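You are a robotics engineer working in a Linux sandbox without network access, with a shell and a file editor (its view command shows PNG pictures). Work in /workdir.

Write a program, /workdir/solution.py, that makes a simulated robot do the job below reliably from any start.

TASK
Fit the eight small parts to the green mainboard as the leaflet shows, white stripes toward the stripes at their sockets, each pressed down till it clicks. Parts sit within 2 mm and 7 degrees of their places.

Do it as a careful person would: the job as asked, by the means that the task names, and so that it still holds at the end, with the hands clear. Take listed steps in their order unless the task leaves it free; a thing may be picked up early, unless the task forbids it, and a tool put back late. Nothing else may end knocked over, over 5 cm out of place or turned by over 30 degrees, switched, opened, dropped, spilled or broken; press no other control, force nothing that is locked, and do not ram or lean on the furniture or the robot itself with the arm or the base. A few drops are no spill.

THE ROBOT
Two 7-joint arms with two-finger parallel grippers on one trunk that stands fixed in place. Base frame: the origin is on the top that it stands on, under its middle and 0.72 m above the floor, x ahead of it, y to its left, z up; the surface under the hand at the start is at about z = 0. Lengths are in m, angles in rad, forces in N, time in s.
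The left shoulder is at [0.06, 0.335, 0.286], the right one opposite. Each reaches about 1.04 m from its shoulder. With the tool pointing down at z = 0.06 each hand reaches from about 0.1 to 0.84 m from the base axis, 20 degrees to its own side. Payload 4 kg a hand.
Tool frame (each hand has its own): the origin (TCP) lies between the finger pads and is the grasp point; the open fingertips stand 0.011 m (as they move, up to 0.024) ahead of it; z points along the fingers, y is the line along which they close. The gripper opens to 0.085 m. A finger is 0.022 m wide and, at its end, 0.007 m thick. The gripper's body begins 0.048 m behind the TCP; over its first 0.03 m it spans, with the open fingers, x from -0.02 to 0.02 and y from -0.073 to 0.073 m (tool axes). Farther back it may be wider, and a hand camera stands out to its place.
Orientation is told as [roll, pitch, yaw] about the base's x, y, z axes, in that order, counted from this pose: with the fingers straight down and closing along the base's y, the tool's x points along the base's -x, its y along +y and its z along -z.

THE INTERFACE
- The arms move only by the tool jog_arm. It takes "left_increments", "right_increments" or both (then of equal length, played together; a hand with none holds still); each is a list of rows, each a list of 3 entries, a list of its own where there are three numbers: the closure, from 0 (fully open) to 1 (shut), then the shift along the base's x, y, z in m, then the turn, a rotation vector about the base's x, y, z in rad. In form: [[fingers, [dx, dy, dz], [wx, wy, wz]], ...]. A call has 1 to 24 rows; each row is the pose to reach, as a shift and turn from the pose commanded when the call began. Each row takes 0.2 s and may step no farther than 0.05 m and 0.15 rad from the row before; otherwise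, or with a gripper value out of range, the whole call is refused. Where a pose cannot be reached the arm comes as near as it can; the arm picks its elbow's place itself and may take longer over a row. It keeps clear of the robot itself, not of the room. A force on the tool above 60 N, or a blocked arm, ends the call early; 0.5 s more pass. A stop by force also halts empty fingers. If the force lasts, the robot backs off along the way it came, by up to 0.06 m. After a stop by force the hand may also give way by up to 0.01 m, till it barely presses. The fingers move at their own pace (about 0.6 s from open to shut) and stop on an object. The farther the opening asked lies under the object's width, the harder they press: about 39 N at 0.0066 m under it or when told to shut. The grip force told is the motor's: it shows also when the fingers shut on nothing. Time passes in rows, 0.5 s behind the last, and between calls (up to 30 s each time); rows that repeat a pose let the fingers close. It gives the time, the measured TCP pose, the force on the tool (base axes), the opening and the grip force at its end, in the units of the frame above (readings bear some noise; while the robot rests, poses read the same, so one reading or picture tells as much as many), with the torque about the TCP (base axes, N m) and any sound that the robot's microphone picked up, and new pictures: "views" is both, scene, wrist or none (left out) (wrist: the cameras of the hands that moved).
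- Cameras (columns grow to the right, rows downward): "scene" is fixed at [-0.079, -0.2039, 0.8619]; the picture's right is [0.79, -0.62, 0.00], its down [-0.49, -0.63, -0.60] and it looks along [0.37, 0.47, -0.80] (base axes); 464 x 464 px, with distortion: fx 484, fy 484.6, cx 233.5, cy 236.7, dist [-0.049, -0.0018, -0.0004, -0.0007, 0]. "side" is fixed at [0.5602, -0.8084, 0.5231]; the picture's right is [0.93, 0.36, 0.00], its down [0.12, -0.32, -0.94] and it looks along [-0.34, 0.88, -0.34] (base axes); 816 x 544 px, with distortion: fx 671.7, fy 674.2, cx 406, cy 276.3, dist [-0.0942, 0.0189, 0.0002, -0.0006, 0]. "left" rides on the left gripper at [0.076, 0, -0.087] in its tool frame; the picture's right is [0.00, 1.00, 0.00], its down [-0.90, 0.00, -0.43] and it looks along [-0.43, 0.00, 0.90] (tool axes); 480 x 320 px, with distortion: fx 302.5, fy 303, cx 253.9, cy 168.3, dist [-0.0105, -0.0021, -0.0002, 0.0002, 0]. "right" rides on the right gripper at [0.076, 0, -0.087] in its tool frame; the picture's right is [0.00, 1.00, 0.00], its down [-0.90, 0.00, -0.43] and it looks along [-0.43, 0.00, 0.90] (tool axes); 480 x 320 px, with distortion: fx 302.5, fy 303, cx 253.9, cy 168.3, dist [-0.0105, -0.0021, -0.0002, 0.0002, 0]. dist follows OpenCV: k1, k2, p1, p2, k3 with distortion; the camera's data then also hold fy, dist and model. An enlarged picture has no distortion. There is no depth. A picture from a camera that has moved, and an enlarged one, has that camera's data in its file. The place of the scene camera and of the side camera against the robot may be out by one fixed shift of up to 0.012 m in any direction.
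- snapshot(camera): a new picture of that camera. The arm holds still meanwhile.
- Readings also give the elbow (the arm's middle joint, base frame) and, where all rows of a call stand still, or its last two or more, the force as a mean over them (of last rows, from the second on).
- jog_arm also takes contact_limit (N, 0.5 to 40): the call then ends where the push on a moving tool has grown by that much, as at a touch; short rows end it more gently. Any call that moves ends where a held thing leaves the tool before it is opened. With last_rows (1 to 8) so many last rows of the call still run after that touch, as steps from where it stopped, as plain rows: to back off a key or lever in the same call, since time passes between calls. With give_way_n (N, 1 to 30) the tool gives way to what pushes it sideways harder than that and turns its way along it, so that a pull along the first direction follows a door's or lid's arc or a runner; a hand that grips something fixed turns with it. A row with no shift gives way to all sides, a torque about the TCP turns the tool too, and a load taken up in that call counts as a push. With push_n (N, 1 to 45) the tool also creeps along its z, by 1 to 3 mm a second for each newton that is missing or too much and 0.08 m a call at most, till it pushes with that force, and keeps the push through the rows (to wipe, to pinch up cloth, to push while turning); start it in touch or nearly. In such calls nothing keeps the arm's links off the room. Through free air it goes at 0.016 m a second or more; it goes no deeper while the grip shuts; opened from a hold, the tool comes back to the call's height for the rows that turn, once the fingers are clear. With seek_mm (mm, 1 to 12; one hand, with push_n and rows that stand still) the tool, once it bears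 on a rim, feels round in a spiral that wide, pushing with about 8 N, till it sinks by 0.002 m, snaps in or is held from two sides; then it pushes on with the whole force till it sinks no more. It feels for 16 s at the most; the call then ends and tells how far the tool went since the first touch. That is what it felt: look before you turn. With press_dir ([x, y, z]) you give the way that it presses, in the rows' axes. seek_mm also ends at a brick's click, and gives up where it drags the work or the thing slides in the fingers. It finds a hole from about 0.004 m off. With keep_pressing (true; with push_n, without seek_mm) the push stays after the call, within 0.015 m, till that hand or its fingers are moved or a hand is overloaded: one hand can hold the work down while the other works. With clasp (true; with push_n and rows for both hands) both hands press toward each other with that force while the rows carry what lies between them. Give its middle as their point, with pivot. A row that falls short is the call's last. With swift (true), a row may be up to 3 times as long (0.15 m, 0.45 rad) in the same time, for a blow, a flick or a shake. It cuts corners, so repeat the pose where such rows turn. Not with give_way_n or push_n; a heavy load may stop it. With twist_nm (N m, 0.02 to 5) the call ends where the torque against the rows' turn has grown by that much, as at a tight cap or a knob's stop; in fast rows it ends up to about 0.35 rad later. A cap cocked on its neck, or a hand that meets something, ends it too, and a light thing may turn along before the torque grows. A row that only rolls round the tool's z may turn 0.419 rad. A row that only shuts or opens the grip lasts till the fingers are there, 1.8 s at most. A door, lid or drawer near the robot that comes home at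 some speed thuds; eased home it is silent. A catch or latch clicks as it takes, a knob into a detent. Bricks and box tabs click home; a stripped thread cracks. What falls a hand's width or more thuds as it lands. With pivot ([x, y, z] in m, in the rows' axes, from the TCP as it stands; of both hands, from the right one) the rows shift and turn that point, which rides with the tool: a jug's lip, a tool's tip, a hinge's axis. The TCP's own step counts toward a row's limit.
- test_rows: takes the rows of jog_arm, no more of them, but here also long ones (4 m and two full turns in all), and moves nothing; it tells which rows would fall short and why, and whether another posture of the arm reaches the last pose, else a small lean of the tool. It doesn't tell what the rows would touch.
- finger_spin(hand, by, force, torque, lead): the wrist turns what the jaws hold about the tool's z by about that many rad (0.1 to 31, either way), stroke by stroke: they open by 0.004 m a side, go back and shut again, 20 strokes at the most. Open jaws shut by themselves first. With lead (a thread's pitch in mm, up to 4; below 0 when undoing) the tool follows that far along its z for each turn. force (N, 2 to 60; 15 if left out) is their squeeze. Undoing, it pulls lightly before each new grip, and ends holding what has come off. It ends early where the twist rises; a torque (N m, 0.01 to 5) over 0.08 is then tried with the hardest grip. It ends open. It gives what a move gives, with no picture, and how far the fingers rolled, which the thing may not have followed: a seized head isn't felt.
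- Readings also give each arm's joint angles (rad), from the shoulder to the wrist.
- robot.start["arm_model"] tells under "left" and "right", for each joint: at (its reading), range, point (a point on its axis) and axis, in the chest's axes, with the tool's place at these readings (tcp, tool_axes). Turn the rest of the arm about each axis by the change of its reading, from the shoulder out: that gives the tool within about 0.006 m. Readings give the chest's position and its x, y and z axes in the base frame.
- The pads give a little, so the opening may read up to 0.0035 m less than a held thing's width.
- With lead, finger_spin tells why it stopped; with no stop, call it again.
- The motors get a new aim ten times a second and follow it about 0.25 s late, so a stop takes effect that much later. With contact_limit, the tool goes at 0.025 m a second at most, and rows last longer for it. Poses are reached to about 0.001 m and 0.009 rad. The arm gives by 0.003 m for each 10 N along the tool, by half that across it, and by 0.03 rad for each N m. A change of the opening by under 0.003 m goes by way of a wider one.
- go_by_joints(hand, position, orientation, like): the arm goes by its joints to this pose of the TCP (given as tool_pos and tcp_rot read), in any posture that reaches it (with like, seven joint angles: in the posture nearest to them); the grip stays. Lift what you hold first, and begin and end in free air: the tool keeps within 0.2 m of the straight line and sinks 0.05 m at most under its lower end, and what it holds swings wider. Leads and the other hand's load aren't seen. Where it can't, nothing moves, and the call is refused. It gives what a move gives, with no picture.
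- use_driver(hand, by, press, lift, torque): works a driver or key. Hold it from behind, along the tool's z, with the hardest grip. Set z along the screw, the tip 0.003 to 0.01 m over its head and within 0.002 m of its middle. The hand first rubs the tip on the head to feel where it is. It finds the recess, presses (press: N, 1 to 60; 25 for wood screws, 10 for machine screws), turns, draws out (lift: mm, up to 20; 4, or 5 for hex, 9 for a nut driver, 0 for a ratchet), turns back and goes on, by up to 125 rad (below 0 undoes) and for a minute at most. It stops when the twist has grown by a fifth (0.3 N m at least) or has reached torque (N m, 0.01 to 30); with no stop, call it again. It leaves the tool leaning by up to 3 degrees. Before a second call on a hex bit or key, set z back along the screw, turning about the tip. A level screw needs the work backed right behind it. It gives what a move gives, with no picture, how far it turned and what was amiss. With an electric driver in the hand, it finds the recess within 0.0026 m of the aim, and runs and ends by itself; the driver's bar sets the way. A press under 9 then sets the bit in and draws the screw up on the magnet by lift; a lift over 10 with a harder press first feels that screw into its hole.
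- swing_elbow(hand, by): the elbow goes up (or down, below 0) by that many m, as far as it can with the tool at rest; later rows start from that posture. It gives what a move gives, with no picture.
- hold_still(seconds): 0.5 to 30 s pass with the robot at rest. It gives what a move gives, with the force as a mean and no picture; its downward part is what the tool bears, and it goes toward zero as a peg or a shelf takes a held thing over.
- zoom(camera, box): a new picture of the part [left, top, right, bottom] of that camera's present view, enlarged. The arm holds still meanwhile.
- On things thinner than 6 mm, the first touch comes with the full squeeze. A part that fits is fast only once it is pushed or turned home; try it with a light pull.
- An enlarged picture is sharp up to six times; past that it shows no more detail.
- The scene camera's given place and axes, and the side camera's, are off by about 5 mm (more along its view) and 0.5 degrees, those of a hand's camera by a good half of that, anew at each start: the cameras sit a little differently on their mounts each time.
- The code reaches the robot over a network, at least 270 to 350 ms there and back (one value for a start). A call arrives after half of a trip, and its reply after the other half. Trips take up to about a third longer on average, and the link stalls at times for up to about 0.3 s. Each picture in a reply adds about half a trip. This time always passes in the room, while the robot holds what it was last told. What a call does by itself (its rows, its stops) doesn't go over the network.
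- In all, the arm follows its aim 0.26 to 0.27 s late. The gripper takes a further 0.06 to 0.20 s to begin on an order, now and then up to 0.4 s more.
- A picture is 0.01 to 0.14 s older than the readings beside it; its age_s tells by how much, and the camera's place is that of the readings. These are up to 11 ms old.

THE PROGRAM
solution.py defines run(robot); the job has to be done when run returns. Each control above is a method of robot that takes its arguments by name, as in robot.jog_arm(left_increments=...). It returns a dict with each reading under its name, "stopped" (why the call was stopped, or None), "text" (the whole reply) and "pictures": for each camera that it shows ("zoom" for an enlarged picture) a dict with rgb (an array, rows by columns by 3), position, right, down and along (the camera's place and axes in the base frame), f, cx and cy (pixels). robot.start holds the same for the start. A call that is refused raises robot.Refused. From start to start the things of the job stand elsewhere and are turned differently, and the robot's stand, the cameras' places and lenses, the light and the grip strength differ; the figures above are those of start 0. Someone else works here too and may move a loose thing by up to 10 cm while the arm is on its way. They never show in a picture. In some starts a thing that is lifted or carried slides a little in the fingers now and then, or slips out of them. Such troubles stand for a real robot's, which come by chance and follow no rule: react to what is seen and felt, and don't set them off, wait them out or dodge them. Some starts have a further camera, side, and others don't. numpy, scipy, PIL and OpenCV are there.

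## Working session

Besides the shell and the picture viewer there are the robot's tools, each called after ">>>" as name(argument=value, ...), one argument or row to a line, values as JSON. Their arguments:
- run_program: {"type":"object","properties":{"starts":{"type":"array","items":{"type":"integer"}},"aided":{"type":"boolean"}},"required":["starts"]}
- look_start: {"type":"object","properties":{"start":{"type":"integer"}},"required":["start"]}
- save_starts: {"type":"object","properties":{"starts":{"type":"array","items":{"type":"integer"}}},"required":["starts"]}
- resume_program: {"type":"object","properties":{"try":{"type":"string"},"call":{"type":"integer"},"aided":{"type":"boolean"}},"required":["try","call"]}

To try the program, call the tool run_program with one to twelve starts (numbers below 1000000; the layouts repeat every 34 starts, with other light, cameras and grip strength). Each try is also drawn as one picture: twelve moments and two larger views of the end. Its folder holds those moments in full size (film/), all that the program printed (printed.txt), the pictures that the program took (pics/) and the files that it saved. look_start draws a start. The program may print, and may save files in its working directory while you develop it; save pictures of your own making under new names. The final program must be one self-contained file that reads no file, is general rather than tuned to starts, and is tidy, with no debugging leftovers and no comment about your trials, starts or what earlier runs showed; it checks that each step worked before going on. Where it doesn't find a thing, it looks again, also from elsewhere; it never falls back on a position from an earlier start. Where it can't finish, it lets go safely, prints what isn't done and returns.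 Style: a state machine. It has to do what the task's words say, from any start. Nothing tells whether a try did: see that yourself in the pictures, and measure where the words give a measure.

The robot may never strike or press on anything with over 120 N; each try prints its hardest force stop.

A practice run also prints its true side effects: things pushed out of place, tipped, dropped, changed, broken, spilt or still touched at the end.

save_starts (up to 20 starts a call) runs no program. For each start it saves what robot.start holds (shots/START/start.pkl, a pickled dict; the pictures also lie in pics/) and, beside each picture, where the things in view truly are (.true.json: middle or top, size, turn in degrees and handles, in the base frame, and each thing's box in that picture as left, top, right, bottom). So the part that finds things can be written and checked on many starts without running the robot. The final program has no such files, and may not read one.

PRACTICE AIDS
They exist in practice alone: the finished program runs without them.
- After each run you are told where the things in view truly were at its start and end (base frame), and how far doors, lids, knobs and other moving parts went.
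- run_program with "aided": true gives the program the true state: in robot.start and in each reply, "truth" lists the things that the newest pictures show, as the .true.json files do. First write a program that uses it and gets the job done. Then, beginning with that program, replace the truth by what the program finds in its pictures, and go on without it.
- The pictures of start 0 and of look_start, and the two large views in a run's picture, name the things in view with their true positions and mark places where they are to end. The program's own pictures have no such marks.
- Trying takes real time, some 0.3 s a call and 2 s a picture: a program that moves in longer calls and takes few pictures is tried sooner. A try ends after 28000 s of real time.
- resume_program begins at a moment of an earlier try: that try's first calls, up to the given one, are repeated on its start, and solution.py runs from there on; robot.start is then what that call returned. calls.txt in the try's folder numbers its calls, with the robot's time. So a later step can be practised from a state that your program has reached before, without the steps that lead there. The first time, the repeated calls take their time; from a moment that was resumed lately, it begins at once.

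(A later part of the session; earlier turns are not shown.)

```bash
cd /workdir; sed -n 1,330p src/j_job.py
```

```text
# ---------------------------------------------------------------- the job

FOUND, SHOWN = 0.3, 0.22    # the agreement that finds a thing, and that confirms an expected one
HOVER = 0.007               # the pins' height over the socket at the last look
MOST_SETBACKS = 36          # for one socket
SETBACKS_TO_RENEW = 10      # after so many, everything is measured afresh
MOST_INSPECTIONS = 3        # of the whole board at the end
SILENT_TRIES = 3            # how often a part that sticks in its socket without a click is gripped anew
STATIONS = ((0, -0.02), (-0.22, 0), (0.17, 0), (-0.1, -0.15), (0.1, -0.15), (-0.1, 0.11), (0.1, 0.11),
            (-0.26, -0.17), (-0.28, 0.15), (0.25, -0.17), (0.26, 0.13), (-0.37, 0), (0, -0.26))

State = enum.Enum("State", "FIND_BOARD PARK CALIBRATE SURVEY CHOOSE REACH SLIDE GRASP LIFT CARRY "
                           "ALIGN INSERT PUSH_HOME RELEASE CHECK SET_DOWN REFIND RECOVER INSPECT FINISH DONE")


def level_distance(first, second):
    return np.linalg.norm((first - second)[:2])


class Job:
    """The state machine: each state is the method of its name and returns the next state."""

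    def __init__(self, robot):
        self.rig, self.bench = Rig(robot), Bench()
        self.hand = None            # the hand at work; the other one is parked
        self.calibrated = set()
        self.move = None            # the transfer under way
        self.held = None            # the pose of its part in the tool frame, while it is held
        self.taken_at = None        # the tool's pose at the part, once it may have touched it
        self.lost_near = []         # where to look first for a part that has gone
        self.strayed = set()        # the kinds of which a part may lie anywhere and any way up
        self.renewals = 0           # how often all was measured afresh for this socket
        self.surveyed = False       # whether the whole table has been looked over
        self.silent = []            # a socket for each time that a part was left in it without a click
        self.presses = self.inspections = 0
        self.setbacks, self.shunned, self.false_spots = 0, [], []

    def run(self):
        state = State.FIND_BOARD
        while state is not State.DONE:
            try:
                state = getattr(self, state.name.lower())()
            except (Setback, self.rig.robot.Refused, ArithmeticError, LookupError, ValueError, TypeError) as setback:
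                print(f"{state.name}: {setback}")
                self.setbacks += 1
                if self.move is not None:
                    self.shunned.append((self.move.hand, self.move.grip.family))
                if state is State.FINISH or self.setbacks > MOST_SETBACKS + 3:
                    state = State.DONE
                else:
                    state = State.RECOVER
        self.report()

    def report(self):
        left = [SOCKETS[socket][0].name for socket in self.open_sockets()]
        print("Not fitted: " + ", ".join(left) if left else "All eight parts are fitted.")

    # What is left to do.

    def open_sockets(self, kind=None):
        return [socket for socket, row in enumerate(SOCKETS)
                if socket not in self.bench.seated and kind in (None, row[0])]

    def loose(self, kind):
        return [part for part in self.bench.loose if part.kind is kind]

    def wanted(self, kind):
        """How many loose things of a kind there should be."""
        return 1 if kind is HOLDER else len(self.open_sockets(kind))

    def missing(self, kinds):
        return any(len(self.loose(kind)) < self.wanted(kind) for kind in kinds)

    # Moving the arms.

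    def blocks_now(self, hand):
        return self.bench.standing_blocks() + arm_blocks(other_hand(hand), self.rig.joints(other_hand(hand)))

    def travel(self, hand, joints, opening=None):
        """Takes an arm to a posture along a free route, with the fingers at this opening on arrival."""
        rig = self.rig
        if opening is not None and opening < rig.opening(hand) - 0.002:
            rig.set_opening(hand, opening)
        balls = hand_balls(round(rig.opening(hand), 3))
        if self.held is not None:
            balls = np.vstack([balls, load_balls(self.move.part.kind, self.held)])
        low = self.bench.low_blocks() if self.bench.board is not None else []
        path = route(hand, rig.joints(hand), joints, balls, self.blocks_now(hand), low)
        if path is None:
            raise NoRoute("there is no free route")
        rig.follow(hand, path)
        if opening is not None and opening > rig.opening(hand) + 0.002:
            rig.set_opening(hand, opening)

    def employ(self, hand):
        """Makes this the hand at work and parks the other."""
        if self.hand not in (None, hand):
            self.travel(self.hand, self.bench.parking[self.hand])
        self.hand = hand

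    def look_at(self, hand, target, distances, unlike=()):
        """Points a hand's camera at a target, turned unlike the given tool poses; tells if it can."""
        cost, joints = viewpoints(hand, target, distances, self.bench.tall_blocks(hand))
        if not len(cost):
            return False
        cost = cost + 0.35 * swing(joints, self.rig.joints(hand))
        tools = forward(hand, joints)[2]
        for tool in unlike:
            cosine = (np.einsum("nij,ij->n", tools[:, :3, :3], tool[:3, :3]) - 1) / 2
            cost += 2.5 * np.exp(2 * (cosine - 1)) + np.exp(12 * (tools[:, 2, :3] @ tool[2, :3] - 1))
        self.employ(hand)
        for row in np.argsort(cost)[:30:10]:
            with contextlib.suppress(NoRoute):
                self.travel(hand, joints[row], FULL_OPENING)
                return True
        return False

    def withdraw(self):
        """Takes the hand up and back to its stand-off."""
        tool = self.rig.aim[self.hand]
        if self.rig.jog(self.hand, [shifted(tool, RISE * Z), stand_off(tool)], pace=0.012):
            raise Setback("the hand was stopped on its way up")

    # Looking.

    def hidden(self, view, point):
        """Whether a point is out of the picture or behind the robot or something tall."""
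        arms = [item for hand in HANDS for item in arm_blocks(hand, self.rig.joints(hand))
                if gap(view.eye[None], 0, [item]) > 0]
        rays = unit(point + 0.009 * np.array([X, -X, Y, -Y]) @ view.frame[:3, :3].T - view.eye)
        return (not view.holds(view.project(point), 0.012 / view.pixel_size(point))
                or not sight_is_clear(view.eye, point + 0.01 * Z, self.bench.standing_blocks() + arms)
                or np.isfinite(cast_scene(view.cover, view.eye, rays)[0]).any())

    def is_fitted(self, view, part):
        """Whether a part seen in a view is one that is in its socket already."""
        return any(view.offset(apply(self.bench.seat(socket), part.kind.shape.centre), part.centre) < 0.008
                   for socket in self.bench.seated if SOCKETS[socket][0] is part.kind)

    def identify(self, camera, kind, place, hints=()):
        """Looks closely at a place for a part of a kind; notes what it finds and returns it if it is that."""
        bench, strayed = self.bench, kind in self.strayed
        view = self.rig.zoom(camera, place, kind.shape.radius + 0.016)
        others = bench.bodies() + [(part.kind.rough, part.frame) for part in bench.loose
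                                   if view.offset(place, part.centre) > 0.016]
        hints = list(hints) + [shifted(bench.seat(socket), share * kind.plug * Z) for socket in self.open_sockets(kind)
                               for share in (0.1, 0.6) if view.offset(place, bench.seat(socket)[:3, 3]) < 0.03]
        part = Part(kind, *locate_part(view, kind, place, bench.grounds(place), others, strayed, hints))
        if kind is RELAY and part.agreement > FOUND and bench.beside_board(part.centre) > 0:
            holder = Part(HOLDER, *locate_part(view, HOLDER, place, [0.0], others, False))
            part = max(part, holder, key=lambda option: option.agreement)
        if part.agreement < FOUND + 0.1 * (part.kind is HOLDER) or self.is_fitted(view, part) or (
                not strayed and bench.beside_board(part.centre) < 0.4 * part.kind.shape.size.min()):
            self.false_spots.append((kind, place))
            return None
        rivals = [other for other in bench.loose if level_distance(other.centre, part.centre) < 0.012]
        if any(other.agreement > part.agreement for other in rivals):
            return None
        bench.loose = [other for other in bench.loose if other not in rivals] + [part]
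        if len(self.loose(part.kind)) > self.wanted(part.kind):
            bench.loose.remove(self.loose(part.kind)[0])
        return part if part in self.loose(kind) else None

    def worth_a_look(self, view, kind, place, around):
        """Whether a spot of a kind's colour may be a part that is missing, or one moved close to `around`."""
        bench = self.bench
        if any(kind is other and level_distance(place, spot) < 0.015 for other, spot in self.false_spots):
            return False
        if any(view.offset(place, part.centre) < part.kind.shape.radius for part in bench.loose
               if kind in (part.kind, HOLDER) or not part.kind.plain):
            return False
        on_table = bench.beside_board(place) > (0.003 if kind.plain else -0.009)
        if self.missing([kind]):
            return on_table or kind in self.strayed
        close = around is not None and level_distance(place, around) < 0.07
        return close and on_table and kind is not HOLDER and self.wanted(kind) > 0

    def take_stock(self, camera, around=None):
        """Brings the list of loose parts up to date with a new picture; `around` is a place just examined."""
        bench, view = self.bench, self.rig.snapshot(camera)
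        screens = [(LEAFLET, bench.leaflet)]
        seen = [spot for spot in spots(view, bench.board, bench.bodies(), screens) if not self.hidden(view, spot[1])]
        for part in list(bench.loose):
            there = any(kind is part.kind and view.offset(place, part.centre) < 0.6 * kind.shape.radius
                        for kind, place in seen)
            examined = around is not None and level_distance(part.centre, around) < 0.015
            if not (there or examined or part.kind is HOLDER or self.hidden(view, part.centre)):
                bench.loose.remove(part)
                self.identify(camera, part.kind, part.centre, [part.frame])
        for kind, place in seen:
            if self.worth_a_look(view, kind, place, around):
                self.identify(camera, kind, place)

    def register(self, camera):
        """Corrects a fixed camera's pose so that it sees the board where the board is."""
        view = self.rig.zoom(camera, self.bench.board[:3, 3], 0.14)
        frame, agreement = refit_board(view, self.bench.board, 0.04, self.bench.fitted_bodies())
        if agreement > FOUND:
            error = apply(frame, BOARD.centre) - apply(self.bench.board, BOARD.centre)
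            self.rig.mount[camera] = shifted(view.frame, -error)
        return agreement > FOUND

    def check_width(self):
        if abs(self.rig.opening(self.hand) - self.move.grip.width) > 0.003:
            raise Setback(f"the {self.move.part.kind.name} has left its place in the fingers")

    def look_in_hand(self):
        """Measures how the part sits in the fingers; returns the picture that showed it."""
        rig, kind = self.rig, self.move.part.kind
        self.check_width()
        tool = rig.tool(self.hand)
        view = rig.zoom(self.hand, apply(tool @ self.held, kind.shape.centre * (1, 1, 0.5)), kind.shape.radius + 0.014)
        held, agreement = locate_held(view, kind, tool, self.held, self.bench.bodies())
        if agreement < SHOWN:
            raise Setback(f"the {kind.name} is not seen where it should be in the fingers")
        self.held = held
        return view

    def confirm(self, socket):
        """Looks at a fitted part, if need be from a second side; unless it is in its seat, the socket is open again."""
        bench, kind, seat = self.bench, SOCKETS[socket][0], self.bench.seat(socket)
        place, others = apply(seat, kind.shape.centre), [(BOARD, bench.board)] + bench.fitted_bodies(without=socket)

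        def shown():
            view = self.rig.zoom(self.hand, place, kind.shape.radius + 0.012)
            frame, agreement = locate_fitted(view, kind, seat, others)
            return agreement > SHOWN and alike(frame, seat, 0.0025, 0.12)

        if not (shown() or self.look_at(self.hand, place, [0.2, 0.25], [self.rig.tool(self.hand)]) and shown()):
            bench.seated.remove(socket)
            self.strayed.add(kind)
            self.lost_near = [place]
            raise Setback(f"the {kind.name} is not seen in its seat")

    # The states.

    def board_views(self):
        """Pictures in which to seek the board: the first ones, then new ones from elsewhere."""
        for camera in self.rig.fixed_cameras + list(HANDS):
            yield camera, self.rig.view(camera)
        for hand, y in (("right", 0.0), ("left", 0.5), ("right", 0.25), ("right", -0.3)):
            self.bench.parking = {name: self.rig.joints(name) for name in HANDS}
            self.hand = None
            if self.look_at(hand, np.array([0.28, y, 0]), [0.48]):
                for camera in [hand] + self.rig.fixed_cameras:
                    yield camera, self.rig.snapshot(camera)

    def find_board(self):
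        for camera, view in self.board_views():
            guess, agreement = locate_board(view)
            if agreement > 0.2:
                frame, agreement = refit_board(self.rig.zoom(camera, guess[:3, 3], 0.13), guess, 0.006)
                if agreement > FOUND:
                    self.bench.board = level(frame)
                    return State.PARK
        print("The mainboard was not found.")
        return State.DONE

    def park(self):
        """Finds the leaflet and clears both arms away from the board."""
        rig, bench = self.rig, self.bench
        bench.leaflet = locate_leaflet([rig.view(camera) for camera in rig.fixed_cameras], bench.board)[0]
        self.hand = None
        for hand in sorted(HANDS, key=lambda name: -level_distance(rig.tool(name)[:3, 3], bench.board[:3, 3])):
            bench.parking[hand] = parking_posture(hand, bench.standing_blocks(), bench.board, rig.joints(hand))
            self.travel(hand, bench.parking[hand])
        bench.leaflet = locate_leaflet([rig.snapshot(camera) for camera in rig.fixed_cameras], bench.board)[0]
        return State.CALIBRATE

    def calibrate(self):
        """Measures the board and the mount of a hand's camera from several sides."""
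        rig, bench = self.rig, self.bench
        target = apply(bench.board, BOARD.centre)
        hand = self.move.hand if self.move else min(
            HANDS, key=lambda name: abs(level_distance(SHOULDER[name], target) - 0.42))
        tools, sightings, views, guess = [], [], [], bench.board
        while True:
            if len(tools) > 8 or not self.look_at(hand, apply(guess, BOARD.centre),
                                                  [0.21, 0.26] if sightings else [0.3], tools):
                raise Setback(f"the {hand} hand's camera gave no agreeing views of the board")
            view = rig.snapshot(hand)
            tools.append(rig.tool(hand))
            span = 0.02 if sightings or self.calibrated else 0.06
            frame, agreement = refit_board(view, guess, span, bench.fitted_bodies())
            if agreement > FOUND:
                sightings.append((tools[-1], inverse(view.frame) @ frame))
                views.append(view)
                guess = level(frame)
            if len(sightings) == 4:
                mount, board, misfits = calibrate_mount(sightings, guess)
                if misfits.max() < len(tools):
                    break
                del sightings[misfits.argmax()], views[misfits.argmax()]
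        rig.mount[hand], bench.board = mount, board
        first, self.move = not self.calibrated, None
        self.calibrated.add(hand)
        if not first:
            return State.CHOOSE
        for view, (tool, _) in zip(views, sightings):
            view.frame = tool @ mount
        fixed = [rig.view(camera) for camera in rig.fixed_cameras if self.register(camera)]
        frame, agreement = locate_leaflet(fixed + views, board)
        if agreement > 0.1:
            bench.leaflet = frame
        return State.SURVEY

    def survey(self):
        """Looks over the table from one station after another: first for all parts, later for those that are due."""
        bench, kind = self.bench, SOCKETS[self.open_sockets()[0]][0]
        sought, self.surveyed = {kind} if self.surveyed else set(KINDS), True
        targets = [apply(bench.board, (x, y, 0.02)) for x, y in STATIONS]
        if self.lost_near:
            targets = self.lost_near + sorted(targets, key=lambda target: level_distance(target, self.lost_near[0]))
        self.false_spots, self.lost_near = [], []
        distances = [0.36, 0.3, 0.25] if self.setbacks % 2 == 0 else [0.27, 0.22]
        for target in targets:
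            hands = sorted(self.calibrated, key=lambda name: name != self.hand) + list(set(HANDS) - self.calibrated)
            if any(self.look_at(hand, target, distances) for hand in hands):
                self.take_stock(self.hand)
            if not self.missing(sought):
                return State.CHOOSE
        self.travel(self.hand, bench.parking[self.hand])
        for camera in self.rig.fixed_cameras:
            if self.missing(sought):
                self.take_stock(camera)
        if not self.loose(kind):
            self.setbacks += 2 * (kind in self.strayed)
            self.strayed.add(kind)
            raise Setback(f"no {kind.name} was found")
        return State.CHOOSE
```

```bash
cd /workdir; sed -n 330,630p src/j_job.py
```

```text
        return State.CHOOSE

    def choose(self):
        """Plans the next transfer, in the leaflet's order."""
        self.move, self.taken_at, sockets = None, None, self.open_sockets()
        if not sockets and self.inspections < MOST_INSPECTIONS:
            return State.INSPECT
        if not sockets or self.setbacks > MOST_SETBACKS:
            return State.FINISH
        if self.setbacks > SETBACKS_TO_RENEW * (self.renewals + 1):
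            self.renewals += 1
            self.bench.loose, self.calibrated, self.surveyed, self.shunned = [], set(), False, []
            return State.CALIBRATE
        kind = SOCKETS[sockets[0]][0]
        if not self.loose(kind) or self.lost_near and self.missing([kind]):
            return State.SURVEY
        self.lost_near = []
        arms = {hand: (self.rig.joints(hand), OTHER_HAND_COST * ((hand != self.hand) + (hand not in self.calibrated)))
                for hand in HANDS}
        self.move = plan_transfer(self.bench, self.loose(kind), self.open_sockets(kind), arms, self.shunned)
        if self.move is None:
            self.lost_near = [self.loose(kind)[0].centre]
            self.bench.loose.remove(self.loose(kind)[0])
            raise Setback(f"no way was found to take the {kind.name}")
        return State.REACH if self.move.hand in self.calibrated else State.CALIBRATE

    def reach(self):
        """Goes to the stand-off and looks whether the part and its neighbours lie as planned."""
        move, bench = self.move, self.bench
        self.employ(move.hand)
        self.travel(move.hand, move.joints, move.grip.width + move.grip.spare)
        planned = move.part
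        bench.loose.remove(planned)
        move.part = self.identify(move.hand, planned.kind, planned.centre, [planned.frame])
        before = list(bench.loose)
        self.false_spots = [spot for spot in self.false_spots if spot[0] is not planned.kind]
        self.take_stock(move.hand, around=planned.centre)
        if move.part is None:
            self.lost_near = [planned.centre]
            raise Setback(f"the {planned.kind.name} is no longer where it was")
        if planned.kind.symmetric and apart(move.part.frame, planned.frame)[1] > 2.5:
            move.part.frame = move.part.frame @ pose(rotation=HALF_TURN)
        distance, angle = apart(move.part.frame, planned.frame)
        newcomers = [part for part in bench.loose if level_distance(part.centre, planned.centre) < 0.1
                     and all(level_distance(part.centre, other.centre) > 0.004 for other in before)]
        if distance > 0.004 or angle > 0.12 or newcomers or move.part not in bench.loose:
            self.setbacks += 0.5
            return State.CHOOSE
        return State.GRASP if move.grip.width else State.SLIDE

    def approach(self):
        """Takes the hand from the stand-off to just over the part; returns the tool's pose at the part."""
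        target = self.move.part.frame @ self.move.grip.tool
        if self.rig.jog(self.hand, [stand_off(target), shifted(target, RISE * Z)], pace=0.012, contact_limit=5):
            raise Setback("the hand met something on its way to the part")
        self.rig.settle(self.hand, shifted(target, RISE * Z), 1.2 * MM)
        self.taken_at = target
        return target

    def slide(self):
        """Presses lightly on the part and draws it along the table."""
        rig, hand, move = self.rig, self.hand, self.move
        self.approach()
        if not rig.jog(hand, [shifted(rig.aim[hand], -(RISE + 0.006) * Z)], pace=0.0015, contact_limit=2):
            raise Setback(f"the fingertips did not touch the {move.part.kind.name}")
        start = move.part.centre
        step = np.r_[apply(move.goal, move.part.kind.shape.centre) - start,
                     turn_vector(move.goal @ inverse(move.part.frame))]
        self.bench.slides.append((start, step))
        path = [nudged(rig.aim[hand], share * step, start) for share in (0.25, 0.5, 0.75, 1)]
        rig.jog(hand, path, pace=0.003, push_n=4, press_dir=[0, 0, -1])
        rig.aim[hand] = rig.tool(hand)
        self.withdraw()
        self.bench.loose.remove(move.part)
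        self.setbacks += 0.5
        return State.REFIND

    def grasp(self):
        """Comes down over the part, feeling its way, and shuts the fingers."""
        rig, hand, move = self.rig, self.hand, self.move
        target, balls = self.approach(), hand_balls(move.grip.width)
        on_table = (carried(target, balls)[:, 2] - balls[:, 3]).min() < 1.5 * MM
        across = unit(np.cross(target[:3, 1], Z))
        for tries_left in (3, 2, 1, 0):
            depth = rig.tool(hand)[2, 3] - target[2, 3] + 1.2 * MM * on_table
            rig.jog(hand, [shifted(rig.aim[hand], -depth * Z)], pace=0.0015, contact_limit=3)
            miss = rig.tool(hand)[:3, 3] - target[:3, 3]
            if abs(miss @ across) < (0.8 * MM if on_table else 2 * MM) or not tries_left:
                break
            rig.jog(hand, [shifted(rig.aim[hand], 0.003 * Z - 0.6 * miss * (1, 1, 0))])
        if miss[2] > 2.5 * MM:
            raise Setback("the fingers came down on something")
        if abs(miss @ across) > (1.8 * MM if on_table else 4 * MM):
            raise Setback("the hand does not get to its place")
        rig.set_opening(hand, 0)
        self.taken_at = rig.tool(hand)
        if abs(rig.opening(hand) - move.grip.width) > 2 * MM:
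            raise Setback(f"the fingers did not close on the {move.part.kind.name} as planned")
        slip = (inverse(self.taken_at) @ target)[:3, 3] * (1, 0, 1)
        self.held = shifted(inverse(move.grip.tool), slip)
        self.bench.loose.remove(move.part)
        return State.LIFT

    def lift(self):
        """Lifts the part, unless it proves to be fast in its socket, and looks how it is held."""
        rig, hand, move = self.rig, self.hand, self.move
        tool = rig.aim[hand]
        if rig.jog(hand, [shifted(tool, RISE * Z)], pace=0.002, contact_limit=5):
            for socket in self.open_sockets(move.part.kind):
                for seat in self.bench.seats(socket):
                    if alike(seat, move.part.frame, move.part.kind.plug + 0.003, 0.3):
                        move.socket, move.goal, self.presses = socket, seat, 0
                        return State.PUSH_HOME
            raise Setback(f"the {move.part.kind.name} did not come up with the hand")
        if rig.jog(hand, [stand_off(tool)], pace=0.012):
            raise Setback(f"the lift of the {move.part.kind.name} was stopped")
        view, kind = self.look_in_hand(), move.part.kind
        if move.socket is not None and seems_reversed(view, kind, self.held_frame(), self.bench.bodies()):
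            raise Setback(f"the {kind.name} seems to be the other way round")
        return State.CARRY

    def carry(self):
        """Takes the part to the stand-off over its goal."""
        move, hand = self.move, self.hand
        tall, low = self.bench.tall_blocks(hand), self.bench.low_blocks()
        grips = [Grip(inverse(self.held), move.grip.width), move.grip]
        cost, joints = visit_costs(hand, move.part.kind, grips, move.goal, tall, low, TIGHT)
        cost = cost + 0.2 * swing(joints, self.rig.joints(hand)) + [[0], [1]]
        if not np.isfinite(cost).any():
            raise Setback("the goal cannot be reached with this grip")
        self.travel(hand, joints[np.unravel_index(cost.argmin(), cost.shape)])
        self.presses = 0
        return State.SET_DOWN if move.socket is None else State.ALIGN

    def align(self):
        """Hovers over the socket and sets the part true to it by what one picture shows of both."""
        rig, hand, bench, move = self.rig, self.hand, self.bench, self.move
        kind, seat = move.part.kind, move.goal
        for _ in range(4):
            hover = shifted(seat @ inverse(self.held), (kind.plug + HOVER) * Z)
            if rig.jog(hand, [hover], pace=0.012, contact_limit=5):
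                raise Setback("the hand was stopped on its way to the socket")
            view = self.look_in_hand()
            others = bench.fitted_bodies() + [(kind.shape, self.held_frame())]
            board, agreement = fit_edges([view], BOARD, bench.board, slack_of([0.001, 0.001, 0.0001], [0.0003] * 3),
                                         FINE, others)
            if agreement > FOUND:
                seat = board @ inverse(bench.board) @ move.goal
            target = seat @ inverse(self.held)
            balls = hand_balls(move.grip.width, TIGHT)
            if gap(carried(move.goal @ inverse(self.held), balls), balls[:, 3], bench.low_blocks()) < -1.0 * MM:
                raise Setback("the part sits so that the fingers would meet the board's fittings")
            distance, angle = apart(shifted(target, (kind.plug + HOVER) * Z), hover)
            if distance < 0.003 and angle < 0.08:
                break
        low_hover = shifted(target, (kind.plug + 0.003) * Z)
        if not rig.jog(hand, [low_hover], pace=0.003, contact_limit=4):
            rig.settle(hand, low_hover, 0.8 * MM)
        return State.INSERT

    def held_frame(self):
        return self.rig.tool(self.hand) @ self.held

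    def height_left(self):
        """How far the held part stands over its seat."""
        return self.held_frame()[2, 3] - self.move.goal[2, 3]

    def insert(self):
        """Feels for the socket's holes, giving way about the pins, and presses the part in."""
        rig, hand = self.rig, self.hand
        pins = (self.held_frame() - rig.tool(hand))[:3, 3]
        rig.clicked = False
        rig.press_down(hand, 25 + 7 * self.presses, seek_mm=3 + self.presses, pivot=pins.tolist())
        return State.RELEASE if rig.clicked else State.PUSH_HOME

    def straighten(self):
        """Turns a part that stands cocked in its socket upright about its pins."""
        rig, hand, frame = self.rig, self.hand, self.held_frame()
        lean = np.cross(frame[:3, 2], self.move.goal[:3, 2])
        if np.linalg.norm(lean) > 0.05:
            upright = nudged(rig.aim[hand], np.r_[0, 0, 0, lean], apply(frame, 0.7 * self.move.part.kind.plug * Z))
            rig.jog(hand, [upright], pace=0.001, contact_limit=10)

    def push_home(self):
        """Presses straight on a part whose pins are in; without a click it is drawn out lightly for a new try."""
        rig, hand, kind = self.rig, self.hand, self.move.part.kind
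        self.presses += 1
        self.check_width()
        with contextlib.suppress(Setback):
            self.look_in_hand()
        if self.height_left() < kind.plug - 0.0015:
            self.straighten()
            rig.press_down(hand, min(20 + 8 * self.presses, 42))
            if rig.clicked:
                return State.RELEASE
            self.check_width()
        clear = shifted(rig.aim[hand], max(kind.plug + HOVER - self.height_left(), 0.004) * Z)
        caught = rig.jog(hand, [clear], pace=0.001, contact_limit=5 + np.clip(rig.force(hand)[2], 0, 20))
        if caught:
            return State.PUSH_HOME if self.presses < 3 else State.RELEASE
        if self.presses < 3:
            return State.ALIGN
        raise Setback(f"the {kind.name} does not go into its socket")

    def release(self):
        self.rig.set_opening(self.hand, self.move.grip.width + TIGHT)
        self.held = None
        self.withdraw()
        return State.REFIND if self.move.socket is None else State.CHECK

    def refind(self):
        """Looks how a part that was set down or slid has come to rest."""
        kind = self.move.part.kind
        place = apply(self.move.goal, kind.shape.centre)
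        self.strayed.add(kind)
        self.lost_near, self.setbacks = [place], self.setbacks + 0.5
        self.identify(self.hand, kind, place)
        return State.CHOOSE

    def check(self):
        """Confirms by picture that the part is in its seat; one that gave no click is first gripped anew."""
        socket, kind = self.move.socket, self.move.part.kind
        self.lost_near = [apply(self.bench.seat(socket), kind.shape.centre)]
        if not self.rig.clicked and self.silent.count(socket) < SILENT_TRIES:
            self.silent.append(socket)
            raise Setback(f"the {kind.name} gave no click")
        self.bench.seated.add(socket)
        self.confirm(socket)
        if not self.rig.clicked:
            print(f"The {kind.name} is fast in its seat but was not heard to click.")
        self.rig.clicked, self.lost_near = False, []
        self.setbacks, self.renewals, self.shunned, self.bench.slides = 0, 0, [], []
        return State.CHOOSE

    def set_down(self):
        """Lowers the part till it touches the table."""
        rig, hand, move = self.rig, self.hand, self.move
        if self.presses == 0:
            self.look_in_hand()
        target = move.goal @ inverse(self.held)
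        if not rig.jog(hand, [shifted(target, 0.008 * Z)], pace=0.012, contact_limit=4):
            rig.jog(hand, [shifted(target, -0.002 * Z)], pace=0.001, contact_limit=2)
        return State.RELEASE

    def recover(self):
        """Gets the hand free and empty after a setback."""
        rig, hand, move = self.rig, self.hand, self.move
        if self.taken_at is not None:
            self.strayed.add(move.part.kind)
            if move.part in self.bench.loose:
                self.bench.loose.remove(move.part)
                self.lost_near = [move.part.centre]
        if self.bench.board is None:
            return State.FIND_BOARD
        if len(self.bench.parking) < len(HANDS) or hand is None:
            return State.PARK
        if self.held is not None and rig.opening(hand) > 0.003 and self.setbacks <= MOST_SETBACKS + 2:
            return self.put_aside()
        if self.held is not None:
            ends = np.array([rig.tool(hand)[:3, 3], move.part.centre]) * (1, 1, 0) + 0.02 * Z
            self.lost_near = [ends.mean(0), *ends] if level_distance(*ends) > 0.1 else [ends[0]]
            self.held = None
        if rig.closure[hand] == 1 and move is not None:
            rig.set_opening(hand, max(rig.opening(hand), move.grip.width) + TIGHT)
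        if rig.tool(hand)[2, 3] < 0.09:
            self.withdraw()
        return State.CHOOSE if self.calibrated else State.CALIBRATE

    def put_aside(self):
        """Turns the transfer under way into one that sets the held part down on the table."""
        rig, hand, move = self.rig, self.hand, self.move
        tool = rig.aim[hand]
        if tool[2, 3] < 0.1 and rig.jog(hand, [shifted(tool, RISE * Z), stand_off(tool)], pace=0.006, contact_limit=8):
            self.held = None
            raise Setback("the held part does not come free")
        move.socket, self.presses = None, 1
        place = resting_place(self.bench, hand, move.part, Grip(inverse(self.held), move.grip.width), rig.joints(hand))
        move.goal, joints = place or (self.taken_at @ self.held, move.joints)
        self.travel(hand, joints)
        return State.SET_DOWN

    def inspect(self):
        """Looks at every part once more, since later work may have disturbed it."""
        self.inspections += 1
        self.look_at(self.hand, apply(self.bench.board, BOARD.centre), [0.26, 0.32])
        for socket in sorted(self.bench.seated):
            self.confirm(socket)
        return State.FINISH

    def finish(self):
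        """Takes the hand clear."""
        self.travel(self.hand, self.bench.parking[self.hand])
        return State.DONE


def run(robot):
    Job(robot).run()
```

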